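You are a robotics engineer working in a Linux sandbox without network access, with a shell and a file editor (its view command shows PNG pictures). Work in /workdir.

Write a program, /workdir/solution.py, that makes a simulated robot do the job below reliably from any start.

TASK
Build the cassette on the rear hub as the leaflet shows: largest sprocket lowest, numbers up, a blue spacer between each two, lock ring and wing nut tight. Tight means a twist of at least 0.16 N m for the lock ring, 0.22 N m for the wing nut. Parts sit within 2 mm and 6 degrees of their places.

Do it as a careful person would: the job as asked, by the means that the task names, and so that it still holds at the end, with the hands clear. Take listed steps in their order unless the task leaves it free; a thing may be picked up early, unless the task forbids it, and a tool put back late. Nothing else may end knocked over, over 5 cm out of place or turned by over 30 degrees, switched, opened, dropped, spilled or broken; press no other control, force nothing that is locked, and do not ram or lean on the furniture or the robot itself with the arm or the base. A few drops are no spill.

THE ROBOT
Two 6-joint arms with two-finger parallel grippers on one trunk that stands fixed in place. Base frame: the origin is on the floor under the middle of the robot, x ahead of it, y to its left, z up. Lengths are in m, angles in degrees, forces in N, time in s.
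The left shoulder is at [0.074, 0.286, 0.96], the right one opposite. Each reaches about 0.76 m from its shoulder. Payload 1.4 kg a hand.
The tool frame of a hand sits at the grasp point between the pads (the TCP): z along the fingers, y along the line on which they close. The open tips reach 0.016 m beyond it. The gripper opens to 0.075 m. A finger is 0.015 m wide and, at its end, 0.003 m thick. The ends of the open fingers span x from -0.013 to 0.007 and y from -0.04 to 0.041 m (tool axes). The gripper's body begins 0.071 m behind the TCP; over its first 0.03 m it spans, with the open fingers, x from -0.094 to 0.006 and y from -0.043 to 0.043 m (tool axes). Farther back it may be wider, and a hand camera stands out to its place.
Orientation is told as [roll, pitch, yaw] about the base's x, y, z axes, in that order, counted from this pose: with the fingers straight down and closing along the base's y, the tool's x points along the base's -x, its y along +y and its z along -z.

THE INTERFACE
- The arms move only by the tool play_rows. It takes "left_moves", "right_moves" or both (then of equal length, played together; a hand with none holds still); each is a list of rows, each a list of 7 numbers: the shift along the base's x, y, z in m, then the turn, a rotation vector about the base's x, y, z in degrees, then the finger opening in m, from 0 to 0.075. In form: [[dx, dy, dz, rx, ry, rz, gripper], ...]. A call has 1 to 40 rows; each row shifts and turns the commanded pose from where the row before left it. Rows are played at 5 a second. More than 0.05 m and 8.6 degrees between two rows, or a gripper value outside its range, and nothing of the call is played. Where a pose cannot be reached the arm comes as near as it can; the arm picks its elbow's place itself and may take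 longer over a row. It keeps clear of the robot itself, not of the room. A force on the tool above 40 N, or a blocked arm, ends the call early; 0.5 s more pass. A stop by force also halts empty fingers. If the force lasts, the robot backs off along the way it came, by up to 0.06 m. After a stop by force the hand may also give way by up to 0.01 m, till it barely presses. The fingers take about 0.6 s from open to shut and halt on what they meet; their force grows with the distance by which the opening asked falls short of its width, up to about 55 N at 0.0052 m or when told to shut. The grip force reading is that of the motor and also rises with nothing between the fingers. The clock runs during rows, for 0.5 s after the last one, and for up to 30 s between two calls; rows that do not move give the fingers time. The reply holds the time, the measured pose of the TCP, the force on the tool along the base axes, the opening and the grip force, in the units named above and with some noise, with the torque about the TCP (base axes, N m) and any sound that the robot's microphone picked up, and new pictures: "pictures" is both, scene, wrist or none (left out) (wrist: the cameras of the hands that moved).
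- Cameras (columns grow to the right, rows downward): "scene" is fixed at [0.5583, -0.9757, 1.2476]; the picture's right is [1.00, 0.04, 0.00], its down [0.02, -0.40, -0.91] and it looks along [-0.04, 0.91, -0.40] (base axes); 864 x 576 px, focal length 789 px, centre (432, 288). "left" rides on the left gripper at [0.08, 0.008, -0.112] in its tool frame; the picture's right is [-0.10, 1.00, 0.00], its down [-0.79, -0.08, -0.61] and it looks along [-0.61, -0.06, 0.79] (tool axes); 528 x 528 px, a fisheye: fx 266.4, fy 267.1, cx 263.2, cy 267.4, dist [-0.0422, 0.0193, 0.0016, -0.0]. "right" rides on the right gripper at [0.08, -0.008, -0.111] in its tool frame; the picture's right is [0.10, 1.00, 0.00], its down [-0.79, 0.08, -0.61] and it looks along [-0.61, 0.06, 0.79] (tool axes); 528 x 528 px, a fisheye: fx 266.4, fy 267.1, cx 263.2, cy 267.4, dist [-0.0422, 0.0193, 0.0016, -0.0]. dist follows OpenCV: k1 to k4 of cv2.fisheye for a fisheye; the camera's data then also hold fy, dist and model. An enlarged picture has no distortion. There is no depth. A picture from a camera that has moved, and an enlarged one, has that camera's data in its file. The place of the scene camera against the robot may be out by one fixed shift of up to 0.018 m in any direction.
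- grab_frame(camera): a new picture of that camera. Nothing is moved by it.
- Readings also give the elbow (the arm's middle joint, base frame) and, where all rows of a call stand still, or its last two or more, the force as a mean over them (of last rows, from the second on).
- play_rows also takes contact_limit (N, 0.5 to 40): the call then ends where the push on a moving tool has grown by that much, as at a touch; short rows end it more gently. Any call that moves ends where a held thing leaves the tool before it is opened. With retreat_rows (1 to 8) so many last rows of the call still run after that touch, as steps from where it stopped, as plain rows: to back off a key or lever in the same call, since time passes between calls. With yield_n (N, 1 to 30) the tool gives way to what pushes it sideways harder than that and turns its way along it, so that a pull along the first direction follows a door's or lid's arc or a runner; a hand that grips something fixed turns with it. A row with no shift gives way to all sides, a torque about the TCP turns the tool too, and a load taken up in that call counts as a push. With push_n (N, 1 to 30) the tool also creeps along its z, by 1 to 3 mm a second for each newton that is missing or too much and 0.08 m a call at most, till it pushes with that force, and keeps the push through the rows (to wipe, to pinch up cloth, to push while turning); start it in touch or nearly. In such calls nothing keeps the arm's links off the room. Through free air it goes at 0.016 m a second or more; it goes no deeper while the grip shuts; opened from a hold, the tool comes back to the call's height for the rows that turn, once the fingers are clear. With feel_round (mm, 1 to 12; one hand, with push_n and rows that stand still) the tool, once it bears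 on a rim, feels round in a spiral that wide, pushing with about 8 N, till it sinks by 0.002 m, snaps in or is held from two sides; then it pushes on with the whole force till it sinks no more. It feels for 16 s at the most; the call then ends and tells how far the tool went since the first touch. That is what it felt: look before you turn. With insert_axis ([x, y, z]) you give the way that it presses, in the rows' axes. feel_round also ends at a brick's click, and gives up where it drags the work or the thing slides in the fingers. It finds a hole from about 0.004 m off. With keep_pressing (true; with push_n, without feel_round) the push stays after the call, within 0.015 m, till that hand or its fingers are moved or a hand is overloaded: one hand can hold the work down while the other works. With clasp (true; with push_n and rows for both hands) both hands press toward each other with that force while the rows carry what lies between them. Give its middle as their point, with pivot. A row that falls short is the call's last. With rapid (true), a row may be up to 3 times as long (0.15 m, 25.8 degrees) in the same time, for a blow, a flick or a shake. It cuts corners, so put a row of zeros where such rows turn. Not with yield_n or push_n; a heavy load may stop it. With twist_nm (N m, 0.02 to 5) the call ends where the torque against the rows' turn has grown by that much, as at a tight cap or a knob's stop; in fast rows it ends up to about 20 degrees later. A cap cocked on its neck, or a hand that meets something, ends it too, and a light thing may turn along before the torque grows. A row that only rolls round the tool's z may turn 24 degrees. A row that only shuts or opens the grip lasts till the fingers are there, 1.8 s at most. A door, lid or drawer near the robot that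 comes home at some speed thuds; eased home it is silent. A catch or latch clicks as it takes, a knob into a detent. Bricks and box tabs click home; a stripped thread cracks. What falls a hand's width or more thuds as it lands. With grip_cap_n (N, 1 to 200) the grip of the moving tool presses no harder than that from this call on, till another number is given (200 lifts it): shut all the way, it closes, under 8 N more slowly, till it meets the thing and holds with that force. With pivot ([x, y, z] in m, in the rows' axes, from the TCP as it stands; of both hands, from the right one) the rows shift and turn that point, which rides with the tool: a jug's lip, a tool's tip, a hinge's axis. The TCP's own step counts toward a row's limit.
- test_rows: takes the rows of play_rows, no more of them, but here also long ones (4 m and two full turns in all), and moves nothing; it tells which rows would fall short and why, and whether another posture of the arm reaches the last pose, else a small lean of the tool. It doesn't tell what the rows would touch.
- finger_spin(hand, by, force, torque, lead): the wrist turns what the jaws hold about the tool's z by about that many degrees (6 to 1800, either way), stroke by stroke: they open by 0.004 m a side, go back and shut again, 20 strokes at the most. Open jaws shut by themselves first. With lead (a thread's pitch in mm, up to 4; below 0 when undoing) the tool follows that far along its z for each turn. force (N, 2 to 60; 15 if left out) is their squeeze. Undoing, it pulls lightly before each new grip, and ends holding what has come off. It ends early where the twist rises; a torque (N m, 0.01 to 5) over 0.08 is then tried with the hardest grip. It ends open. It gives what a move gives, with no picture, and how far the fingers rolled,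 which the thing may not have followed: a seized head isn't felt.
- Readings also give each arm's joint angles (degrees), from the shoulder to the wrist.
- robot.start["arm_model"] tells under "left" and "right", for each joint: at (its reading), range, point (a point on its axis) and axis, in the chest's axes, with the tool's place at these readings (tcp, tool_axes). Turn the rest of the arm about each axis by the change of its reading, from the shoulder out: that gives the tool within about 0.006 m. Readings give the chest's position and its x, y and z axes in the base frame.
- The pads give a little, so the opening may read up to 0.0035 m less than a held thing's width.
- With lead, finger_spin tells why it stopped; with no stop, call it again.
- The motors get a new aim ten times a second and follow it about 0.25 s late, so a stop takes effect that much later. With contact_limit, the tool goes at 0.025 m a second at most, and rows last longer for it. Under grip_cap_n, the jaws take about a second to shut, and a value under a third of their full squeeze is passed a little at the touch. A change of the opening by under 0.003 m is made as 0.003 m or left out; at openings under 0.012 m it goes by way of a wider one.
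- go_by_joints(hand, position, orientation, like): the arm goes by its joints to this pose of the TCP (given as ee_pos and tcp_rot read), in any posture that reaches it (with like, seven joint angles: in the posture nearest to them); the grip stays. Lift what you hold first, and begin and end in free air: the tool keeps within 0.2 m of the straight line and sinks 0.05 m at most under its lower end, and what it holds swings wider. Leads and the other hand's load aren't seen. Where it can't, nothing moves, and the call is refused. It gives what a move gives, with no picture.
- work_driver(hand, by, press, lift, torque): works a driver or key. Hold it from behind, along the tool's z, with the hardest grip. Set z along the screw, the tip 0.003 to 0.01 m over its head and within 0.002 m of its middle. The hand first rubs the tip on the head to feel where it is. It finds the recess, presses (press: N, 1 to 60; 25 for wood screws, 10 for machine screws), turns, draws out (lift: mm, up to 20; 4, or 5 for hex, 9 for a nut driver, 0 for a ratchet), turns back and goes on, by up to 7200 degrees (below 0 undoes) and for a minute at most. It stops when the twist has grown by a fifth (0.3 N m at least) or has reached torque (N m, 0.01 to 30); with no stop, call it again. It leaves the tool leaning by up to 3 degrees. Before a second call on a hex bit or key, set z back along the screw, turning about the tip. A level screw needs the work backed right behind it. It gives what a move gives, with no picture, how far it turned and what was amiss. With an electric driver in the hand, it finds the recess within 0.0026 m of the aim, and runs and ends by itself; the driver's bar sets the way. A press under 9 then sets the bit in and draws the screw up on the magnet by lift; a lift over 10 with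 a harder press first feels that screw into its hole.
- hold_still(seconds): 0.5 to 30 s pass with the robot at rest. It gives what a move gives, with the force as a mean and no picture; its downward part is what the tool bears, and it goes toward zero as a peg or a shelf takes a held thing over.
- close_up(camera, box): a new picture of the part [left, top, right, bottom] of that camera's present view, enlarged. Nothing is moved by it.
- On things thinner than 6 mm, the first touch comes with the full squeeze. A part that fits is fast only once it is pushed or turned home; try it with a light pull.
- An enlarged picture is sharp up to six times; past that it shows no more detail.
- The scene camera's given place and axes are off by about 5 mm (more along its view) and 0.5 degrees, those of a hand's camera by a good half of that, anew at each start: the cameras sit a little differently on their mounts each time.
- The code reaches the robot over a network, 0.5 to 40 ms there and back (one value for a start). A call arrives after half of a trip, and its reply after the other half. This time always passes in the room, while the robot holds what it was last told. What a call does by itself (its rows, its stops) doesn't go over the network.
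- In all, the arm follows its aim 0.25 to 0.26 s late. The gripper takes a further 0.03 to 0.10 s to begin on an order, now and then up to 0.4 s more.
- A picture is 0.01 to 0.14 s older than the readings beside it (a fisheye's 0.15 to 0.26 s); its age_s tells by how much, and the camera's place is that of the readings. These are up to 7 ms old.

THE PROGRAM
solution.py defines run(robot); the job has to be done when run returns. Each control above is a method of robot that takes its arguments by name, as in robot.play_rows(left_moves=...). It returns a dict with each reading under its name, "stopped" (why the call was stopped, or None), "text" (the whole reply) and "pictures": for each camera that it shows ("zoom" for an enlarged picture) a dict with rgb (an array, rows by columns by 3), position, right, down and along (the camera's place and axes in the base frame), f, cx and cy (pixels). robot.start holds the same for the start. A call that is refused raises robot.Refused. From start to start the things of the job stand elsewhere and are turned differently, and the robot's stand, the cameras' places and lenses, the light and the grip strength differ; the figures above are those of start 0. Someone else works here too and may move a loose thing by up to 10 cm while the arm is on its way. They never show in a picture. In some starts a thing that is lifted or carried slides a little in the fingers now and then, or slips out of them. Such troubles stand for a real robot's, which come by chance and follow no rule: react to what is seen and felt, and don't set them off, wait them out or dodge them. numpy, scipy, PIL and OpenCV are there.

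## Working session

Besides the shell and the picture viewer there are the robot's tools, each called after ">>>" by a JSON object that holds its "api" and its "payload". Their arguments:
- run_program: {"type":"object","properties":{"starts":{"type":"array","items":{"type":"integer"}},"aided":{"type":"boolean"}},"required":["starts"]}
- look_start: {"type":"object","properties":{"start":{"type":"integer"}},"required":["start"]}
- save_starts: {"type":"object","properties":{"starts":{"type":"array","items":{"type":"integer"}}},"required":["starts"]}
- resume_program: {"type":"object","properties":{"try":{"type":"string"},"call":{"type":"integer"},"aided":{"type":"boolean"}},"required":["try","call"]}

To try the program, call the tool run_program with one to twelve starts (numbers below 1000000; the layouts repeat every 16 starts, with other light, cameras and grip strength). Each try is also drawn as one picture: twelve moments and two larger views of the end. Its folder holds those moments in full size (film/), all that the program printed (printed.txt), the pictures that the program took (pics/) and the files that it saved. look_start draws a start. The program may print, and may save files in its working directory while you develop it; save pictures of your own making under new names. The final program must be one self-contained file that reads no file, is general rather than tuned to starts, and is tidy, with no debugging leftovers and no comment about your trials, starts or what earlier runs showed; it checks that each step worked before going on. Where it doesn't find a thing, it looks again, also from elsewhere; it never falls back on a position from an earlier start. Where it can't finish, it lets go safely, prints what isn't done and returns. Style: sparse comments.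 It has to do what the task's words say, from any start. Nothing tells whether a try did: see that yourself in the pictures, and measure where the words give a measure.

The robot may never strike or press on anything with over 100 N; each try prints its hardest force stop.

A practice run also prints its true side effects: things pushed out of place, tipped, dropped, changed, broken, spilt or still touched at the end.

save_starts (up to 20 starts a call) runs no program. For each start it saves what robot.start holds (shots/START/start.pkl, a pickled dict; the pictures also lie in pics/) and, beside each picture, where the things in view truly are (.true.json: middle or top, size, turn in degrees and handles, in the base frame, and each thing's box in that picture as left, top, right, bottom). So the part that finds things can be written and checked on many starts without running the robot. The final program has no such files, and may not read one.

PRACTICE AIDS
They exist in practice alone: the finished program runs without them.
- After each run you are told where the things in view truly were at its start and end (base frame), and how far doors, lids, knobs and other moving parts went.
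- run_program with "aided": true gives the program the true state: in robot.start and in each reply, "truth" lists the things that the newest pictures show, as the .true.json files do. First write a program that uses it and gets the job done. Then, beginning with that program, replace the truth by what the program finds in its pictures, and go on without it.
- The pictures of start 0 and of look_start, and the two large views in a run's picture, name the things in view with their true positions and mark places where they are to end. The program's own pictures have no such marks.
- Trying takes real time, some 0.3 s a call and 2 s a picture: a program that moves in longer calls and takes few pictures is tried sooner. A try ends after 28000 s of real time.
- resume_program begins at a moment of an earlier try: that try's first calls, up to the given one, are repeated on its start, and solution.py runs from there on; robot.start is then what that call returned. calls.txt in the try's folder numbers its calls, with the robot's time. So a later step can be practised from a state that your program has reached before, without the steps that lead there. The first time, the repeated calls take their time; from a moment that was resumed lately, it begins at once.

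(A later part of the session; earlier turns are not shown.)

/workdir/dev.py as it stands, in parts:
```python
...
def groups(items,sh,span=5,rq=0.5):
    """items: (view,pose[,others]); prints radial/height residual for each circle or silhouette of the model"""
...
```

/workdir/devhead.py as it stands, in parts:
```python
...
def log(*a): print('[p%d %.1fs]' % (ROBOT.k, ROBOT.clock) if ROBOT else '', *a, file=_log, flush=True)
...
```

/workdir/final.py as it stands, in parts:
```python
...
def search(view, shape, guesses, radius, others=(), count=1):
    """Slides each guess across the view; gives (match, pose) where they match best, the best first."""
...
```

```bash
cd /workdir && cat src/c_parts.py; cat mk.sh final.sh; cat exp/e21.py exp/e22.py; cat devhead.py
```

```text
# ---------------------------------------------------------------- the parts

TOOTH = (0, 0.08, 0.16, 0.24, 0.32, 0.425, 0.5), (-3.85, -3.7, -3.25, -2.35, -0.7, 2.1, 2.25)
SPLINE = 40.0
Thread = collections.namedtuple("Thread", "start pitch tight")


def notched(count, width, radius, notch):
    """Radii of a circle with evenly spread notches, the first on the x axis."""
    return np.where(abs(radius * sin(wrap(ANGLES, 360 / count))) < width / 2, notch, radius)


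def oblong(length, width):
    return 0.5 / np.maximum(abs(cos(ANGLES)) / length, abs(sin(ANGLES)) / width)


def blueness(rgb):
    return np.log((2 * rgb[..., 2] + 16) / (rgb[..., 0] + rgb[..., 1] + 16))


class Part:
    """Its frame lies in the middle of its underside.

    seat: its height on the hub (mm), from the top of the freehub. mouth: the height at which it begins to go on.
    period: the turn after which its outline repeats, 0 if it is round.
    stand: how far over the table it is laid out (mm).
    pose: where it lies, if that is known. place: its pose in the hub's frame, once it is fitted.
    """

    fair_match = 0.36

    def __init__(self, name, bodies, seat, period=0.0, stand=21.0, colour=None, mouth=0.0, thread=None):
        self.name, self.shape, self.seat, self.period = name, Shape(bodies), seat * MM, period
        self.radius, self.height, self.stand, self.colour = bodies[0].radius, bodies[0].high, stand * MM, colour
        self.outline, self.repeat, self.mouth, self.thread = self.shape, period, mouth * MM, thread
        self.pose, self.place, self.disturbed = None, None, False
        rim = heading(np.arange(0, 360, 30)) * self.radius
        self.hull = np.vstack([rim, rim + Z * self.height] + [b.points for b in bodies if isinstance(b, Block)])
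        self.middle = Z * self.hull[:, 2].max() / 2
        self.face = heading(np.arange(0, 360, 15)) * (bodies[0].bore.radius.max() + 1.4 * MM) + Z * self.height

    def turned(self, pose, doubt=180.0, apart=1.4 * MM):
        """The pose in each turn that needs trying when its own is known to within so many degrees."""
        half = min(doubt, self.period / 2)
        count = int(np.radians(half) * self.shape.radius / apart + 0.5)
        return [pose @ flat(0 * Z, k * half / (count + 0.5)) for k in range(-count, count + 1)]

    def either_way_up(self, pose):
        return [pose]

    def nearest(self, pose, other):
        """Of the turns that leave it as it is, the one nearest to another pose."""
        off = (pose.inv @ other).yaw
        return pose @ flat(0 * Z, off - wrap(off, self.repeat) if self.repeat else off)

    def tipped(self, pose, rings, share=1.0):
        """The pose and, if the part has fallen, rings of ever more tilted ones."""
        pace = share * np.clip(np.degrees(8 * MM / self.radius), 7, 14)
        return [pose] + [pose.turned(k * pace * axis) for k in range(1, rings * self.disturbed + 1)
                         for axis in heading(np.arange(6 * k) * 60 / k)]

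    def spots(self, view, point, count):
        """Where it may lie round a point of an overhead view: (match, guesses)."""
        guesses = [turn for pose in self.tipped(flat(point), 3 if self.radius > 0.025 else 4)
                   for turn in self.turned(pose, apart=2.5 * MM)]
        found, strict = [], 0.6 if self.disturbed else 1.0
        for match, pose in search(view, self.outline, guesses, 0.075, count=count + 2 * self.disturbed):
            apart = all(norm(pose.p - other.p) > self.radius / 2 for _, other in found)
            if match > strict * self.fair_match and apart and self.has_colour(view, pose, strict / 2):
                found.append((match, pose))
        return [(match, [turn for tip in self.tipped(pose, 1, 0.5) for turn in self.turned(tip, apart=1.4 * MM / strict)])
                for match, pose in found[:count + 2]]

    def stands_out(self, view, pose):
        """Whether it has its look as it lies on the bench."""
        return self.has_colour(view, pose)

    def has_colour(self, view, pose, share=0.5):
        if self.colour is None:
            return True
        rgb = sample(view.rgb, view.project(pose @ self.face)[None])[0].astype(float)
        return np.mean(self.colour(*rgb.T)) > share

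    def find(self, views, guesses, radius, tilt, others=()):
        """Its fit, when nothing sure is known of its turn."""
        return locate(views, self.outline, guesses, radius, (tilt, tilt, 8 if self.period else 0.01), others)

    def refit(self, view, others):
        """Its fit close to where it was last seen."""
        return locate([view], self.shape, [self.pose], 6 * MM, (2, 2, 2 if self.period else 0.01), others)


class Sprocket(Part):
    fair_match = 0.24

    def __init__(self, teeth, seat):
        pitch = 360 / teeth
        circle = 6.35 / sin(pitch / 2)
        rim = circle + np.interp(abs(wrap(ANGLES, pitch)) / pitch, *TOOTH)
        holes = [((circle - 13.25) * heading(a), 4.2) for a in range(10, 360, 40) if teeth > 20]
        super().__init__(f"{teeth}-tooth sprocket", [Prism(0, 1.8, rim, notched(9, 4.4, 17.6, 16.3), holes)], seat, pitch)
        self.teeth, self.outline, self.repeat = teeth, Shape([Prism(0, 1.8, rim)]), 360 / np.gcd(teeth, 9)

    @property
    def railed(self):
        """Whether it lies on rails whose corners reach its rim."""
        return 16 <= self.teeth <= 21 and not self.disturbed

    def find(self, views, guesses, radius, tilt, others=()):
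        """Fits the teeth, then tries each of them for the one at which the splines begin."""
        pose = super().find(views, guesses, radius, tilt, others).pose
        turns = [pose @ flat(0 * Z, k * self.period) for k in range(self.teeth // np.gcd(self.teeth, 9))]
        pose = max(turns, key=lambda turn: agreement(views[0], self.shape, turn, others))
        return Fit(views, self.shape, pose, [2 * MM] * 3 + [tilt, tilt, 2], others, spans=(3, 2))


class Tall(Part):
    """A part that may have fallen over. tone: 1 if it is bluer than the wood, -1 if yellower."""

    def __init__(self, name, bodies, seat, period, stand, tone, mouth, thread=None):
        super().__init__(name, bodies, seat, period, stand, mouth=mouth, thread=thread)
        self.tone = tone

    def either_way_up(self, pose):
        return [pose] if self.period else [pose, pose @ Pose(self.height * Z, rot(180 * X))]

    def postures(self, point):
        middle = Pose(-self.middle)
        tips = [(45, 0), (68, 0), (90, 0), (90, 17), (90, -17), (112, 0), (135, 0)] if self.period else [(90, 0)]
        return self.turned(flat(point) @ middle, apart=2.5 * MM) + [
            flat(point, yaw) @ Pose(R=rot(X * tip) @ rot(Z * roll)) @ middle
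            for tip, roll in tips for yaw in range(0, 360 if self.period else 180, 15)]

    def spots(self, view, point, count):
        tone = blueness(cv2.GaussianBlur(view.smooth, (0, 0), 1))
        wood = tone[(view.smooth[..., 0] > view.smooth[..., 1]) & (tone < -0.25)]
        odd = (tone - np.median(np.r_[wood, 0])) * self.tone > 0.22
        odd = cv2.morphologyEx(odd.astype(np.uint8), cv2.MORPH_OPEN, np.ones((4, 4)))
        _, _, boxes, middles = cv2.connectedComponentsWithStats(cv2.dilate(odd, np.ones((5, 5))))
        size, found = view.pixel_size(point), []
        for box, middle in zip(boxes[1:], middles[1:]):
            off = (middle - view.project(point)) * [size, -size]
            fill = box[4] * size ** 2 / (self.shape.radius * 2 * self.hull[:, 2].max())
            if abs(off).max() < 0.075 and 0.25 < fill < 2 and box[2:4].max() * size < 2 * self.shape.radius + 0.025:
                found.append((0.2 - abs(off).max(), self.postures(point + np.r_[off, 0.01])))
        return found

    def stands_out(self, view, pose):
        inside = pose @ (np.vstack([0.7 * self.radius * RING + Z * self.height * share for share in (0.3, 0.7)]))
        around = pose @ self.middle + (self.shape.radius + 0.01) * heading(np.arange(0, 360, 15))
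        inside, around = (np.median(blueness(sample(view.smooth, view.project(p)[None]))) for p in (inside, around))
        return (inside - around) * self.tone > 0.2

    def find(self, views, guesses, radius, tilt, others=()):
        slack = (12, 12, 12 if self.period else 0.01)
        return locate(views, self.shape, guesses, radius, slack, others, tries=6)

    def refit(self, view, others):
        rolls, slack = (0, -17, 17) if self.period and self.pose.tilt > 60 else (0,), (4, 4, 4 if self.period else 0.01)
        fits = [locate([view], self.shape, [self.pose @ flat(0 * Z, roll)], 6 * MM, slack, others) for roll in rolls]
        return max(fits, key=lambda fit: fit.score + 0.02 * (fit is fits[0]))


def all_parts():
    parts = [Part("spoke guard", [Prism(0, 2, 68.5, 17.6)], -38)]
    for k, teeth in enumerate((32, 28, 24, 21, 18, 16, 14, 12)):
        if k:
            parts.append(Part("spacer", [Prism(0, 3, 21.0, 17.6, step=0.7, bevel=0.5)], 4.73 * k - 38.95, stand=23,
                              colour=lambda r, g, b: b > 0.95 * r))
        parts.append(Sprocket(teeth, 4.73 * k - 36))
    ring = [Prism(0, 8.9, 20.2 + 0.42 * cos(30 * ANGLES), 10.45, step=0.7), Prism(-4.2, 0, 14.0, 10.45, levels=(0,))]
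    wing = zip((7.7, 20.85, 22.35, 24.6, 24, 21.8, 16.65, 14.7, 7.7), (2.1, 8.8, 10.65, 19.6, 21.7, 22.9, 22.95, 22, 11.3))
    wing = np.array([(r, y, z) for r, z in wing for y in (-1.76, 1.76)])
    nut = [Prism(0, 12, 9.3, 5.5, step=0.5, bevel=0.2), Block(wing), Block(wing * [-1, 1, 1])]
    return parts + [
        Part("lock ring", ring, 1.3, 12, stand=13, colour=lambda r, g, b: r - g > 2 * (g - b) + 15, mouth=5.5,
             thread=Thread(5.5 * MM, 1.05 * MM, 0.16)),
        Tall("sleeve", [Prism(0, 25.6, 8.4, 5.5, step=0.5, bevel=0.25)], -8.5, 0, stand=3, tone=-1, mouth=28.5),
        Part("washer", [Prism(0, 2, 10.9, 5.45, step=0.5, bevel=0.3)], 17, stand=22, mouth=28.5),
        Tall("wing nut", nut, 19, 180, stand=9, tone=1, mouth=28.5, thread=Thread(25.2 * MM, 1.0 * MM, 0.22))]


AXLE_TOP, HUB_HEIGHT = 0.0285, 0.15
AXLE = [Prism(-8, 26.2, 4.93, levels=()), Prism(26.2, 28.5, 4.05, step=0.4, levels=(1,))]
FREEHUB = [Prism(-38, -1.5, notched(9, 5.7, 17.4, 15.0), step=0.7), Prism(-38, -12, 16.0, levels=(0,)),
           Prism(-12, 0, 16.0, 13.6, levels=(1,), bevel=0.45)]
SPOKES = [(24.5 * heading(a), 1.25) for a in np.arange(16) * 22.5]
FLANGE = [Prism(-43.6, -38, 21.03), Prism(-46.9, -43.6, 29.05, holes=SPOKES)]
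BARREL = [Prism(-98, -46.8, 17.0, levels=()), Prism(-130, -101.3, 19.0, levels=())]
FOOT = Prism(-150, -130, oblong(130, 100), step=3, levels=(1,), bevel=0.5)
LOWER = [Prism(-101.3, -98, 29.05, holes=SPOKES), FOOT]
HUB_POSTS = MM * np.array([(0, 0, 5, 0, 28), (0, 0, 17.5, -38, 0), (0, 0, 30, -130, -38)] + [
    (x, y, 18, -150, -130) for x in (-50, -25, 0, 25, 50) for y in (-35, -12, 12, 35)])
HEAD = np.vstack([0.02 * RING - 0.03 * Z, AXLE_TOP * Z])
RIBS = Shape(FREEHUB[:1], [*AXLE, *FREEHUB[1:], *FLANGE])


def green_feet(view, point):
    """Green oblongs in an overhead view that may be the hub's foot: (misfit, pose of the hub)."""
    red, green, blue = view.smooth.transpose(2, 0, 1)
    mask = ((green > 1.12 * red + 2) & (green > blue)).astype(np.uint8)
    size, found = view.pixel_size(point), []
    for outline in cv2.findContours(mask, cv2.RETR_EXTERNAL, cv2.CHAIN_APPROX_SIMPLE)[0]:
        middle, sides, angle = cv2.minAreaRect(outline)
        misfit = norm(np.sort(sides) * size - [0.10, 0.13])
        if misfit < 0.05:
            at = point + np.r_[(middle - view.project(point)) * [size, -size], -FOOT.high]
            found.append((misfit, flat(at, -angle)))
    return found


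# ---------------------------------------------------------------- the hand, in tool axes

TIP = [(4.5, 0, 16), (-5, 0, 16), (4.5, 2.9, 16), (-5, 2.9, 16), (5, 0, -4), (-21.5, 0, -4), (5, 7.3, -4), (-21.5, 4, -4)]
ROOT = [(5, 0, -3), (-20, 0, -3), (5, 7.2, -3), (-20, 4, -3), (6, 0, -66), (-74, 0, -66), (6, 25, -66), (-74, 10, -66)]
TIPS, ROOTS = ({s: Block(np.array(corners) * [1, s, 1], 0.3) for s in (1, -1)} for corners in (TIP, ROOT))
PALM = [Block(itertools.product((-94, 6), (-43, 43), (-101, -60)), 3),
        Block([(-44 + 32 * cos(a), 32 * sin(a), z) for a in range(0, 360, 45) for z in (-200, -101)], 3)]
CAMERA = [Block(itertools.product((76, 100), (-14, 14), (-136, -109)), 3),
          Block(itertools.product((-12, 76), (-5, 5), (-130, -120)), 3)]
CORNER = np.array([6.8, 0.0, 16.2]) * MM


def hand_shape(width):
    tips, roots = ([Placed(blocks[s], Pose(Y * s * width / 2)) for s in (1, -1)] for blocks in (TIPS, ROOTS))
    return Shape(tips, roots + PALM)


def hand_points(width):
    fingers = [blocks[s].points + Y * s * width / 2 for blocks in (TIPS, ROOTS) for s in (1, -1)]
    return np.vstack(fingers + [block.points for block in PALM + CAMERA])
#!/bin/sh
# mk.sh exp.py [checkpoint files] : build an experiment solution
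cd /workdir; cat src/[a-x]_*.py devhead.py "$1" > solution.py; shift
for f in "$@"; do echo "CK.append('$(base64 -w0 $f)')" >> solution.py; done
python3 -c "import ast;ast.parse(open('solution.py').read())"
#!/bin/sh
# final.sh : build the clean solution.py
cd /workdir; cat src/[a-x]_*.py | grep -vE '^\s*log\(' > final.py
python3 - <<'P'
import ast,re
s=open('/workdir/final.py').read(); t=ast.parse(s)
print('lines',s.count('\n'),'longest',max(map(len,s.split('\n'))),'leftovers',re.findall(r'(?<![\w.])(?:log|brief|record|open)\(',s))
for f in ast.walk(t):
    if isinstance(f,ast.FunctionDef):
        st={n.id for n in ast.walk(f) if isinstance(n,ast.Name) and isinstance(n.ctx,ast.Store)}|{a.arg for a in f.args.args}
        ld={n.id for n in ast.walk(f) if isinstance(n,ast.Name) and isinstance(n.ctx,ast.Load)}
        u=st-ld-{'_','self'}
        if u: print('unused in',f.name,u)
names={n.name for n in ast.walk(t) if isinstance(n,(ast.FunctionDef,ast.ClassDef))}|{n.id for a in t.body if isinstance(a,ast.Assign) for x in a.targets for n in ast.walk(x) if isinstance(n,ast.Name)}|{n.attr for n in ast.walk(t) if isinstance(n,ast.Attribute) and isinstance(n.ctx,ast.Store)}
used={n.id for n in ast.walk(t) if isinstance(n,ast.Name) and isinstance(n.ctx,ast.Load)}|{n.attr for n in ast.walk(t) if isinstance(n,ast.Attribute) and isinstance(n.ctx,ast.Load)}
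print('never used',sorted(n for n in names-used if not n.startswith('__')))
P
[ "$1" = go ] && cp final.py solution.py; true
def run(robot):
    robot=dev_start(robot); b=restore(Builder) if CK else Builder(robot)
    try:
        if b.hub is None: b.survey(b.parts)
        for p in b.parts[len(b.built):UPTO]:
            checkpoint(b,'p%d'%len(b.built))
            b.mount(p)
        checkpoint(b,'p%d'%len(b.built))
    except Exception: log(traceback.format_exc())
    log('RESULT',len(b.built))
    b.stand_back()
UPTO=20
def run(robot):
    robot=dev_start(robot); b=restore(Builder) if CK else Builder(robot)
    try:
        if b.hub is None: b.survey(b.parts)
        for k in range(16,20):
            p=b.parts[k]
            if p in b.built: continue
            checkpoint(b,'p%d'%k)
            b.mount(p)
        checkpoint(b,'p20')
    except Exception: log(traceback.format_exc())


# ---- dev helpers
import pickle, io, sys, base64, zlib, time, traceback
np.set_printoptions(precision=2, suppress=True, linewidth=200)
T0 = time.time(); LIMIT = 9600; _known = {}; _first = {}
_log = open('log.txt', 'w'); _pics = {}; _keepalive = []
class Counting:
    def __init__(self, robot): self.__dict__.update(r=robot, n=0, k=0, clock=0, start=robot.start, Refused=robot.Refused, last=None)
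    def __getattr__(self, name):
        f = getattr(self.r, name)
        def call(**k):
            if time.time() - T0 > LIMIT and not _keepalive: _keepalive.append(1); raise RuntimeError('out of real time')
            self.n += 1; r = f(**k); self.clock = r.get('clock', self.clock); self.last = r
            for p in (r.get('pictures') or {}).values(): self.k += 1; _pics[id(p['rgb'])] = (self.k, p['rgb'])
            for old in list(_pics)[:-30]: del _pics[old]
            for t in r.get('truth') or []:
                c = np.array(t['centre']); known = _known.setdefault(t['name'], [])
                if (c[2] < .785 or 'hub' in t['name']) and not any(norm(c - k) < .005 for k in known):
                    if self.clock > 50 and not any(abs(c[2] - .763) < .003 and _first.get(t['name'], 0) < (7 if t['name'] == 'spacer' else 1) for _ in [0]): log('TRUTH', t['name'], c * 1000, t.get('yaw'))
                    known.append(c); _first[t['name']] = _first.get(t['name'], 0) + 1
            if r.get('stopped'): log('   STOPPED', name, r['stopped'])
            if 'ound' in r.get('text', '') and 'sound' in r.get('text', '').lower(): log('   SOUND', [l for l in r['text'].split('\n') if 'sound' in l.lower()])
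            return r
        return call
ROBOT = None
def log(*a): print('[p%d %.1fs]' % (ROBOT.k, ROBOT.clock) if ROBOT else '', *a, file=_log, flush=True)
def brief(p): return '%s yaw %.1f tilt %s' % (p.p * 1000, p.yaw, rotvec(swing(Z, p.R[:, 2]))[:2])
class Pk(pickle.Pickler):
    def persistent_id(self, o):
        if isinstance(o, type) and globals().get(o.__name__) is o: return ('cls', o.__name__)
        if isinstance(o, Counting): return ('robot', 0)
        if isinstance(o, np.ndarray) and o.ndim == 3 and o.dtype == np.uint8: return ('pic', _pics.get(id(o), (0,))[0])
_recf = open('rec.pkl', 'wb'); _rec = Pk(_recf)
def record(tag, **k):
    d = dict(tag=tag, n=ROBOT.n, **k); _rec.dump(d); _recf.flush()
_locate = locate
def locate(views, shape, guess, *a, **k):
    f = _locate(views, shape, guess, *a, **k)
    fr = sys._getframe(1); record('locate', where=fr.f_code.co_name + '<' + fr.f_back.f_code.co_name, views=[slim(v) for v in views], shape=shape, guess=guess, a=a, k=k, pose=f.pose, score=f.score)
    return f
def slim(v):
    d = dict(v.__dict__); d['rgb'] = _pics.get(id(v.rgb), (0,))[0]; d.pop('smooth'); return d
def dev_start(robot):
    global ROBOT
    ROBOT = Counting(robot); return ROBOT
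def true_pose(robot, name):
    t = [t for t in robot.start['truth'] if name in t['name']][0]
    return flat([*t['centre'][:2], t['foot_top_z'][0]], t['yaw'])
def state(b):
    for p in b.parts: log('   ', p.name, brief(p.pose) if p.pose is not None else None)
    log('    hub', brief(b.hub) if b.hub is not None else None, [a.offset[3:] for a in b.arms.values()])
def dump_state(b, name='state.pkl'):
    d = dict(parts=[None if p.pose is None else (p.pose.p, p.pose.R) for p in b.parts], hub=None if b.hub is None else (b.hub.p, b.hub.R), built=len(b.built),
             arms={n: dict(base=a.base, offset=a.offset, tilt_info=a.tilt_info, tilt_sum=a.tilt_sum, mount=(a.mount.p, a.mount.R), given=(a.given_mount.p, a.given_mount.R), mount_score=a.mount_score,
                           lens={k: v for k, v in a.lens.items() if k != 'rgb'}, read=(a.read.p, a.read.R), aim=(a.aim.p, a.aim.R), opening=a.opening, width=a.width) for n, a in b.arms.items()}, n=ROBOT.n)
    pickle.dump(d, open(name, 'wb'))
DEV_EYE = False
class Ck(pickle.Pickler):
    def persistent_id(self, o):
        if isinstance(o, type) and globals().get(o.__name__) is o: return ('cls', o.__name__)
        if isinstance(o, Counting): return ('robot', 0)
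        if isinstance(o, Part): return ('part', self.parts.index(o))
        if isinstance(o, np.ndarray) and o.ndim == 3 and o.dtype == np.uint8: return ('zeros', o.shape)
def checkpoint(b, tag):
    f = io.BytesIO(); p = Ck(f); p.parts = b.parts
    p.dump((b.__dict__, [(q.pose, (q.disturbed, q.place)) for q in b.parts], ROBOT.n))
    open('ck_%d_%s.pkl' % (ROBOT.n, tag.replace(' ', '')), 'wb').write(f.getvalue()); log('CK', ROBOT.n, tag)
def restore(cls, data=None):
    best = None
    for k, c in enumerate([data] if data else [base64.b64decode(c) for c in CK]):
        parts = all_parts()
        class U(pickle.Unpickler):
            def persistent_load(self, k): return {'cls': lambda: globals()[k[1]], 'robot': lambda: ROBOT, 'part': lambda: parts[k[1]], 'zeros': lambda: np.zeros(k[1], np.uint8)}[k[0]]()
        d, ps, n = U(io.BytesIO(c)).load()
        e = sum(norm(a.read.p - ROBOT.start[h + '_ee_pos']) for h, a in d['arms'].items())
        if best is None or e < best[0]: best = e, d, ps, n, parts
    e, d, ps, n, parts = best
    b = cls(RealStart(d)); b.__dict__.update(d)
    for q, (pose, (q.disturbed, q.place)) in zip(parts, ps): q.pose = pose
    ROBOT.n = n; ROBOT.k = int('zoom' in (ROBOT.start.get('pictures') or {})); ROBOT.clock = ROBOT.start.get('clock', 0)
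    return b
class RealStart:
    def __init__(self, d):
        self.start = dict(ROBOT.start, pictures={h: a.lens for h, a in d['arms'].items()})
        self.start.setdefault('chest position', np.zeros(3)); self.start.setdefault('chest axes', np.eye(3))
        for h in HANDS:
            for k, v in (('_tcp_rot', [0, 0, 0]), ('_ee_pos', [.3, 0, 1]), ('_width', .07), ('_wrist_force', [0] * 3), ('_wrist_torque', [0] * 3)): self.start.setdefault(h + k, v)
CK = []
def layout(robot):
    L = {0: [0.65, 0.346], 1: [0.581, 0.41], 2: [0.584, 0.533], 3: [0.591, 0.484], 4: [0.491, 0.475], 5: [0.568, 0.498], 6: [0.583, 0.476], 7: [0.429, 0.489], 8: [0.501, 0.504], 9: [0.562, 0.437], 10: [0.589, 0.382], 11: [0.495, 0.427], 12: [0.565, 0.408], 13: [0.599, 0.39], 14: [0.563, 0.388], 15: [0.517, 0.523]}
    g = [t for t in robot.start['truth'] if 'guard' in t['name']][0]['centre'][:2]
    return min(L, key=lambda k: norm(np.subtract(L[k], g)))
```

```bash
cd /workdir && ls -d */ | head -30; ls runs 2>/dev/null | tail -3; cat s2.py | head -40
```

```text
exp/
old/
pics/
runs/
shots/
src/
start0/
049_start475
049_start476
049_start478
import re,sys,glob
for d in sorted(glob.glob('/workdir/runs/%s_*'%sys.argv[1])):
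    out=[]
    for l in open(d+'/log.txt'):
        m=re.match(r'\[p(\d+) ([\d.]+)s\] +(.*)',l)
        if not m:
            if 'Error' in l: out.append('!!'+l.strip()[:60])
            continue
        t=m.group(3)
        if t.startswith('MODE'): out.append(t)
        elif t.startswith('DROP'): out.append('\n  %s@p%s'%(t.split('[')[0].rsplit(' ',3)[0].replace('-tooth sprocket','T'),m.group(1)))
        elif t.startswith('====='): out.append(re.sub(r'===== .*(left|right) lean (\d+).*',lambda k:k.group(1)[0]+k.group(2),t))
        elif t.startswith('TROUBLE'):
            w=t[8:]
            for a,b in (('something keeps','keep'),('left the tool','LOST'),('missed','missed'),('not where it was','gone'),('has moved','moved'),('not in the fingers','notin'),('dropped',''),('cannot find','NOFIND'),('no arm','NOARM'),('held up','heldup')):
                if a in w: w=b
            if w: out.append('<'+w[:30]+'>')
        elif t.startswith('GAVE'): out.append('GAVEUP')
        elif t.startswith('SEAT'): out.append('S')
        elif t.startswith('STRAY'): out.append('stray')
        elif t.startswith('MISS'): out.append('m')
        elif t.startswith('RESULT'): out.append('\n  '+t)
    print(d[-3:],' '.join(out))
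```

```bash
cd /workdir && for s in 464 473 478 467; do echo "== $s"; grep -E "STROKES|twist|thread|SEAT (lock|wing)|CAUGHT" runs/049_start$s/log.txt | awk '/STROKES/{print; n=0} {a[NR]=$0} END{}' ; grep -E "STROKES|twist|thread" runs/049_start$s/log.txt | tail -12 | cut -c1-200; done; grep -h STROKES runs/04[5-9]_*/log.txt | sed 's/.*STROKES//' | sort | uniq -c
```

```text
== 464
[p312 1560.5s] STROKES left 55 120.0
[p373 2143.2s] STROKES left 45 100.0
[p439 3130.5s] STROKES left 45 100.0
[p435 3086.0s]   thread 0.60 [-0.08  0.18 18.26] yaw -133.5 tilt [-0.29  0.11]
[p435 3095.9s]   twist 19 of 19 None [ 7.7 -2.3  0.8] [ 0.06  0.06 -0.03] w 17.1
[p436 3100.6s]   thread 0.61 [-0.21  0.46 19.06] yaw -132.8 tilt [0.44 0.05]
[p436 3109.0s]   twist 19 of 20 None [-3.9  1.4  1.3] [ 0.02 -0.02 -0.01] w 17.1
[p437 3113.8s]   thread 0.62 [-0.12  0.26 18.01] yaw -133.5 tilt [-0.6  -0.09]
[p437 3121.8s]   twist 19 of 20 None [-6.5  2.3  0.6] [ 0.02 -0.11  0.12] w 17.1
[p439 3130.5s] STROKES left 45 100.0
[p440 3136.8s]   thread 0.81 [-0.19 -0.05 19.26] yaw -133.3 tilt [ 0.2  -0.28]
[p441 3143.1s]   thread 0.63 [-0.26  0.26 19.04] yaw -131.9 tilt [ 0.48 -0.02]
[p441 3153.5s]   twist 25 of 39 stopped in row 6 (left hand): the torque grew by the amount asked; the commanded pose is now the measured one [ 4.6 -1.1  1.7] [ 0.04 -0.02 -0.09] w 17.1
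[p442 3156.9s]   thread 0.62 [-0.17  0.48 18.84] yaw -137.8 tilt [ 0.18 -0.24]
[p442 3167.2s]   twist 14 of 15 None [-3.6  1.5  0.6] [-0.1  -0.03  0.05] w 17.4
== 473
[p334 1624.2s] STROKES left 10 190.0
[p376 2022.6s] STROKES left 15 140.0
[p401 2391.6s]   thread 0.70 [-0.18  0.03 18.9 ] yaw 85.7 tilt [ 0.   -0.63]
[p401 2404.4s]   twist 91 of 92 None [-0.2  0.3  0.8] [ 0.08 -0.05  0.11] w 18.0
[p402 2411.1s]   thread 0.81 [-0.06  0.01 18.88] yaw -4.0 tilt [ 1.32 -0.97]
[p402 2421.9s]   twist 90 of 90 None [-13.4   5.2   0. ] [ 0.02 -0.35  0.07] w 48.3
[p403 2428.4s]   thread 0.76 [-0.11  0.02 18.15] yaw -94.1 tilt [-0.24 -0.9 ]
[p403 2439.1s]   twist 90 of 92 None [ 5.2 -2.4  2.3] [0.09 0.1  0.18] w 17.2
[p404 2445.5s]   thread 0.74 [ 0.07 -0.01 18.66] yaw -161.2 tilt [ 1.06 -1.56]
[p404 2453.6s]   twist 2 of 91 stopped in row 2 (left hand): the torque grew by the amount asked; the commanded pose is now the measured one [-4.3  2.5 -3. ] [ 0.19  0.03 -0.17] w 48.3
[p405 2458.4s]   thread 0.78 [-0.27 -0.06 18.61] yaw -160.8 tilt [ 1.29 -0.89]
[p405 2466.3s]   twist 0 of 112 stopped in row 3 (left hand): the torque grew by the amount asked; the commanded pose is now the measured one [-1.6 -0.6  0.9] [ 0.21  0.11 -0.01] w 47.9
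[p406 2468.9s]   thread 0.78 [-0.29 -0.07 18.8 ] yaw -161.0 tilt [ 1.49 -0.79]
[p406 2472.6s]   twist 0 of 115 stopped in row 3 (left hand): the torque grew by the amount asked; the commanded pose is now the measured one [-0.5  0.3  0. ] [ 0.11  0.08 -0.05] w 47.9
== 478
[p287 1426.0s] STROKES left 55 140.0
[p333 1905.1s] STROKES left 35 100.0
[p364 2396.3s]   thread 0.68 [ 0.16 -0.22 18.76] yaw -141.3 tilt [0.46 0.32]
[p364 2409.1s]   twist 23 of 24 None [-14.7   3.4   0.4] [ 0.09 -0.24  0.29] w 16.6
[p365 2416.6s]   thread 0.78 [-0.06 -0.01 18.65] yaw -142.3 tilt [ 0.59 -0.42]
[p365 2422.7s]   twist 1 of 91 stopped in row 2 (left hand): the torque grew by the amount asked; the commanded pose is now the measured one [ 6.8 -5.   2.5] [ 0.19  0.21 -0.16] w 48.2
[p366 2430.1s]   thread 0.71 [ 0.12 -0.16 18.59] yaw -142.6 tilt [0.41 0.23]
[p366 2439.6s]   twist 21 of 22 None [-4.5  1.  -0.1] [ 0.03 -0.04  0.11] w 17.6
[p367 2446.8s]   thread 0.83 [-0.05 -0.01 18.76] yaw -158.1 tilt [ 0.85 -0.39]
[p367 2453.6s]   twist 2 of 92 stopped in row 2 (left hand): the torque grew by the amount asked; the commanded pose is now the measured one [-2.4  2.5 -1. ] [ 0.17  0.03 -0.1 ] w 48.2
[p368 2456.4s]   thread 0.90 [-0.13 -0.04 18.78] yaw -157.9 tilt [ 0.84 -0.08]
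[p368 2461.8s]   twist 0 of 95 stopped in row 3 (left hand): the torque grew by the amount asked; the commanded pose is now the measured one [-2.9  2.3 -2.8] [-0.26 -0.21 -0.1 ] w 47.9
[p369 2465.1s]   thread 0.90 [-0.05 -0.02 18.85] yaw -158.2 tilt [ 0.54 -0.01]
[p369 2475.3s]   twist 0 of 97 stopped in row 3 (left hand): the torque grew by the amount asked; the commanded pose is now the measured one [-7.   6.1 -0.1] [-0.25 -0.16 -0.12] w 47.9
== 467
[p303 1487.2s] STROKES left 10 190.0
[p350 1943.5s] STROKES left 10 190.0
[p363 2207.6s]   thread 0.69 [-0.09 -0.18 19.98] yaw -19.9 tilt [0.36 0.32]
[p363 2225.3s]   twist 183 of 183 None [ 1.8 -1.3  0.4] [-0.03 -0.05  0.07] w 18.2
[p364 2234.5s]   thread 0.65 [-0.02 -0.04 19.82] yaw 158.6 tilt [ 0.86 -1.25]
[p364 2250.6s]   twist 182 of 182 None [-9.1  3.7 -0.1] [-0.07  0.01  0.05] w 18.2
[p365 2261.3s]   thread 0.67 [-0.14 -0.28 19.52] yaw -19.4 tilt [ 0.13 -1.31]
[p365 2277.7s]   twist 182 of 181 None [-11.6   3.   -0.4] [-0.06 -0.09  0.14] w 18.2
[p366 2288.1s]   thread 0.67 [-0.13 -0.28 18.95] yaw 166.1 tilt [ 0.25 -1.62]
[p366 2297.6s]   twist 36 of 183 stopped in row 7 (left hand): the torque grew by the amount asked; the commanded pose is now the measured one [-0.8  1.2  0.5] [-0.04  0.08 -0.14] w 17.5
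[p367 2304.3s]   thread 0.72 [ 0.11 -0.16 18.61] yaw 147.8 tilt [ 0.12 -0.93]
[p367 2310.2s]   twist 0 of 65 stopped in row 3 (left hand): the torque grew by the amount asked; the commanded pose is now the measured one [ 0.7 -1.6  0.5] [ 0.12 -0.02 -0.08] w 48.1
[p368 2314.7s]   thread 0.79 [ 0.09 -0.07 18.73] yaw 147.4 tilt [ 0.99 -2.11]
[p368 2322.7s]   twist 0 of 82 stopped in row 3 (left hand): the torque grew by the amount asked; the commanded pose is now the measured one [-0.3  0.3  0.7] [ 0.1  -0.06 -0.02] w 48.1
      1  left 10 170.0
     29  left 10 190.0
      4  left 15 140.0
      1  left 20 100.0
      1  left 25 130.0
      1  left 30 150.0
      2  left 35 100.0
      4  left 45 100.0
      2  left 55 120.0
      1  left 55 140.0
      5  left 60 140.0
```

```bash
cd /workdir && ls runs/049_start464/; cat runs/049_start464/printed.txt | tail -5
```

```text
calls.txt
ck_1091_p13.pkl
ck_1156_p14.pkl
ck_1205_p15.pkl
ck_1273_p16.pkl
ck_1456_p17.pkl
ck_1532_p18.pkl
ck_1597_p19.pkl
ck_183_p1.pkl
ck_286_p2.pkl
ck_345_p3.pkl
ck_437_p4.pkl
ck_483_p5.pkl
ck_575_p6.pkl
ck_626_p7.pkl
ck_717_p8.pkl
ck_767_p9.pkl
ck_856_p10.pkl
ck_88_p0.pkl
ck_907_p11.pkl
ck_966_p12.pkl
film
film.png
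log.txt
pics
printed.txt
rec.pkl
solution.py
```

```bash
cd /workdir && python3 - <<'E'
import re,glob,collections
import numpy as np
D=collections.defaultdict(list)
for d in sorted(glob.glob('runs/04[5-9]_*')):
    L=open(d+'/log.txt').read().split('\n')
    nsp=0
    for i,l in enumerate(L):
        m=re.search(r'CK \d+ p(\d+)',l)
        if m: idx=int(m.group(1))
        if ' SEAT ' in l:
            e=re.search(r'eye ([\d.]+) ([\d.]+)',L[i-1])
            z=re.search(r'\[\s*(\S+)\s+(\S+)\s+(\S+?)\s*\] yaw \S+ tilt \[\s*(\S+)\s+(\S+?)\s*\]',l.split('SEAT')[1])
            if e and z:
                v=list(map(float,z.groups()))
                D[idx].append((float(e.group(1)),v[2],np.hypot(*v[3:]),d[-3:]))
for k in sorted(D):
    s=[x for x in D[k] if abs(x[1])<1.3 and x[2]<3.5]; u=[x for x in D[k] if x not in s]
    print(k,'seated',len(s),np.round(np.percentile([x[0] for x in s],[0,10,50]),2) if s else '', 'z',np.round(np.percentile([x[1] for x in s],[0,50,100]),2) if s else '','| not',len(u),sorted((x[0],round(x[1],1),round(x[2]),x[3]) for x in u)[:4])
E
grep -n -A14 "CK .* p14" runs/049_start465/log.txt | head -5; awk '/CK .* p14/{f=1} f' runs/049_start465/log.txt | grep -vE "settle|site|held" | cut -c1-170 | head -50
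```

```text
0 seated 27 [0.92 0.94 0.96] z [-0.54 -0.25  0.19] | not 49 [(0.54, 5.9, 2, '453'), (0.73, 5.8, 1, '445'), (0.76, 6.0, 1, '437'), (0.76, 6.0, 1, '440')]
1 seated 23 [0.81 0.84 0.87] z [-0.82 -0.58 -0.36] | not 63 [(0.85, 29.8, 37, '475'), (0.85, 30.1, 30, '343'), (0.86, 30.0, 37, '427'), (0.88, 1.8, 2, '466')]
2 seated 23 [0.66 0.75 0.83] z [-0.24  0.12  0.64] | not 0 []
3 seated 23 [0.54 0.56 0.64] z [-0.6   0.12  0.84] | not 24 [(0.82, 25.7, 33, '427'), (0.83, 25.2, 32, '475'), (0.85, 25.3, 32, '464'), (0.86, 25.2, 32, '423')]
4 seated 23 [0.63 0.73 0.84] z [-0.41  0.06  0.41] | not 0 []
5 seated 23 [0.58 0.58 0.64] z [-0.29  0.35  0.55] | not 24 [(0.81, 20.8, 32, '475'), (0.81, 20.9, 33, '464'), (0.82, 20.8, 30, '427'), (0.83, 20.5, 30, '345')]
6 seated 23 [0.73 0.76 0.83] z [-0.49  0.04  0.28] | not 0 []
7 seated 23 [0.59 0.62 0.68] z [-0.25  0.26  0.5 ] | not 23 [(0.6, 17.9, 29, '429'), (0.77, 16.5, 29, '475'), (0.79, 15.8, 29, '467'), (0.79, 17.3, 28, '464')]
8 seated 23 [0.77 0.78 0.84] z [-0.52 -0.12  0.18] | not 0 []
9 seated 23 [0.61 0.64 0.69] z [-0.14  0.1   0.45] | not 23 [(0.58, 12.7, 25, '427'), (0.62, 11.7, 26, '473'), (0.65, 11.9, 26, '429'), (0.78, 11.7, 26, '475')]
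10 seated 23 [0.7  0.75 0.85] z [-0.43 -0.13  0.27] | not 0 []
11 seated 22 [0.65 0.69 0.74] z [-0.27 -0.04  0.31] | not 0 []
12 seated 22 [0.72 0.74 0.83] z [-0.35 -0.02  0.2 ] | not 7 [(0.5, 0.9, 7, '473'), (0.54, 1.6, 9, '473'), (0.54, 2.0, 10, '473'), (0.8, 6.3, 23, '464')]
13 seated 22 [0.71 0.72 0.77] z [-0.33  0.08  0.3 ] | not 0 []
14 seated 21 [0.76 0.8  0.86] z [-0.34 -0.05  0.32] | not 4 [(0.51, -1.6, 1, '465'), (0.52, -1.4, 3, '465'), (0.55, -1.6, 4, '465'), (0.83, 2.6, 10, '473')]
15 seated 21 [0.72 0.78 0.8 ] z [-0.23  0.07  0.32] | not 4 [(0.82, -0.6, 11, '341'), (0.82, 2.2, 6, '344'), (0.85, 1.9, 5, '341'), (0.87, 2.6, 7, '344')]
16 seated 0  z  | not 24 [(0.83, 4.2, 1, '475'), (0.85, 4.4, 0, '419'), (0.86, 4.2, 0, '464'), (0.86, 4.3, 0, '467')]
17 seated 21 [0.78 0.81 0.85] z [-1.01 -0.67 -0.14] | not 0 []
18 seated 21 [0.78 0.8  0.84] z [-0.4   0.2   0.56] | not 0 []
19 seated 1 [0.72 0.72 0.72] z [-0.07 -0.07 -0.07] | not 19 [(0.7, 5.8, 1, '475'), (0.71, 5.9, 1, '473'), (0.74, 5.8, 1, '478'), (0.74, 6.0, 0, '427')]
20 seated 21 [0.6  0.73 0.86] z [-0.8  -0.28  0.26] | not 23 [(0.53, 39.2, 43, '408'), (0.73, 5.8, 1, '413'), (0.79, 17.1, 2, '403'), (0.83, 29.3, 24, '410')]
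490:[p273 1369.6s] CK 1118 p14
491-[p273 1369.6s] ===== spacer right lean 48 yaw 130 slant 0
492-[p275 1377.7s] close 0.74 [ 0.   -0.05 -0.49] yaw -0.0 tilt [ 0.01 -0.03]
493-[p275 1380.5s]       settle 0 [-0.27 -0.68  0.35 -0.22 -0.23 -0.17]
494-[p276 1381.2s] close 0.77 [-0.1  -1.76 -0.17] yaw 0.0 tilt [0.   0.02]
[p273 1369.6s] CK 1118 p14
[p273 1369.6s] ===== spacer right lean 48 yaw 130 slant 0
[p275 1377.7s] close 0.74 [ 0.   -0.05 -0.49] yaw -0.0 tilt [ 0.01 -0.03]
[p276 1381.2s] close 0.77 [-0.1  -1.76 -0.17] yaw 0.0 tilt [0.   0.02]
[p277 1384.0s] close 0.78 [0.13 0.1  0.1 ] yaw 0.0 tilt [ 0.01 -0.  ]
[p277 1387.0s]   sank True [ 0.04  0.02 -0.24 -0.14 -0.15 -0.22]
[p278 1387.8s]   down 0.78 [-0.17 -0.32  0.65]
[p278 1389.6s]   w 39.7 of 42.0
[p280 1401.2s]     at [ 2.84  1.79 46.07] yaw 129.6 tilt [ 0.19 -0.17] [ 0.1 -0.2  0.6]
[p281 1404.5s]     at [ 3.04  1.46 13.82] yaw 129.6 tilt [ 0.23 -0.14] [ 0.4 -0.2  1.3]
[p282 1414.5s]     at [-1.36 -1.68  0.07] yaw 130.2 tilt [0.29 0.08] [1.4 0.3 3.4]
[p282 1414.5s]   MISS 0
[p283 1430.2s]     at [-0.7   1.17 -2.93] yaw 130.4 tilt [0.9  0.73] [ 0.2 -0.6  2. ]
[p284 1451.8s]   eye 0.51 0.53 [ 2.12  0.45 -8.95] yaw 130.1 tilt [1.19 0.31] hub [ 0.57 -0.45 -0.  ] [ 2.8 -1.4  3.2]
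[p284 1451.8s] SEAT spacer [ 0.82 -0.83 -1.61] yaw 130.1 tilt [1.19 0.31]
[p284 1451.8s] TROUBLE no arm can bring the spacer to the hub
[p285 1457.6s] FOOT 0.77 [ 1.09  0.01 -0.  ] yaw 0.4 tilt [-0.03  0.  ]
[p286 1458.5s]   eye 0.52 0.54 [ 1.08 -0.15 -7.8 ] yaw 130.2 tilt [2.42 1.3 ] hub [ 0.58 -0.39 -0.  ] [-0.5  1.6 -1.6]
[p286 1458.5s] SEAT spacer [ 0.61 -0.62 -1.41] yaw 130.2 tilt [2.42 1.3 ]
[p286 1458.5s] TROUBLE no arm can bring the spacer to the hub
[p287 1464.2s] FOOT 0.79 [ 1.13  0.05 -0.  ] yaw 0.3 tilt [-0.03  0.  ]
[p288 1465.9s]   eye 0.55 0.54 [ 0.87 -0.25 -7.8 ] yaw 130.3 tilt [3.66 1.53] hub [ 0.58 -0.39 -0.  ] [-0.1  0.5 -2.8]
[p288 1465.9s] SEAT spacer [ 0.56 -0.56 -1.6 ] yaw 130.3 tilt [3.66 1.53]
[p288 1465.9s] TROUBLE no arm can bring the spacer to the hub
[p288 1465.9s] Traceback (most recent call last):
  File "solution.py", line 2205, in run
    b.mount(p)
    ~~~~~~~^^^
  File "solution.py", line 2078, in mount
    if self.advance():
       ~~~~~~~~~~~~^^
  File "solution.py", line 2030, in advance
    self.expected = self.fetch()
                    ~~~~~~~~~~^^
  File "solution.py", line 1988, in fetch
    raise Stuck(f"no arm can bring the {part.name} to the hub")
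<run_path>.Stuck: no arm can bring the spacer to the hub

[p288 1465.9s] RESULT 14
```

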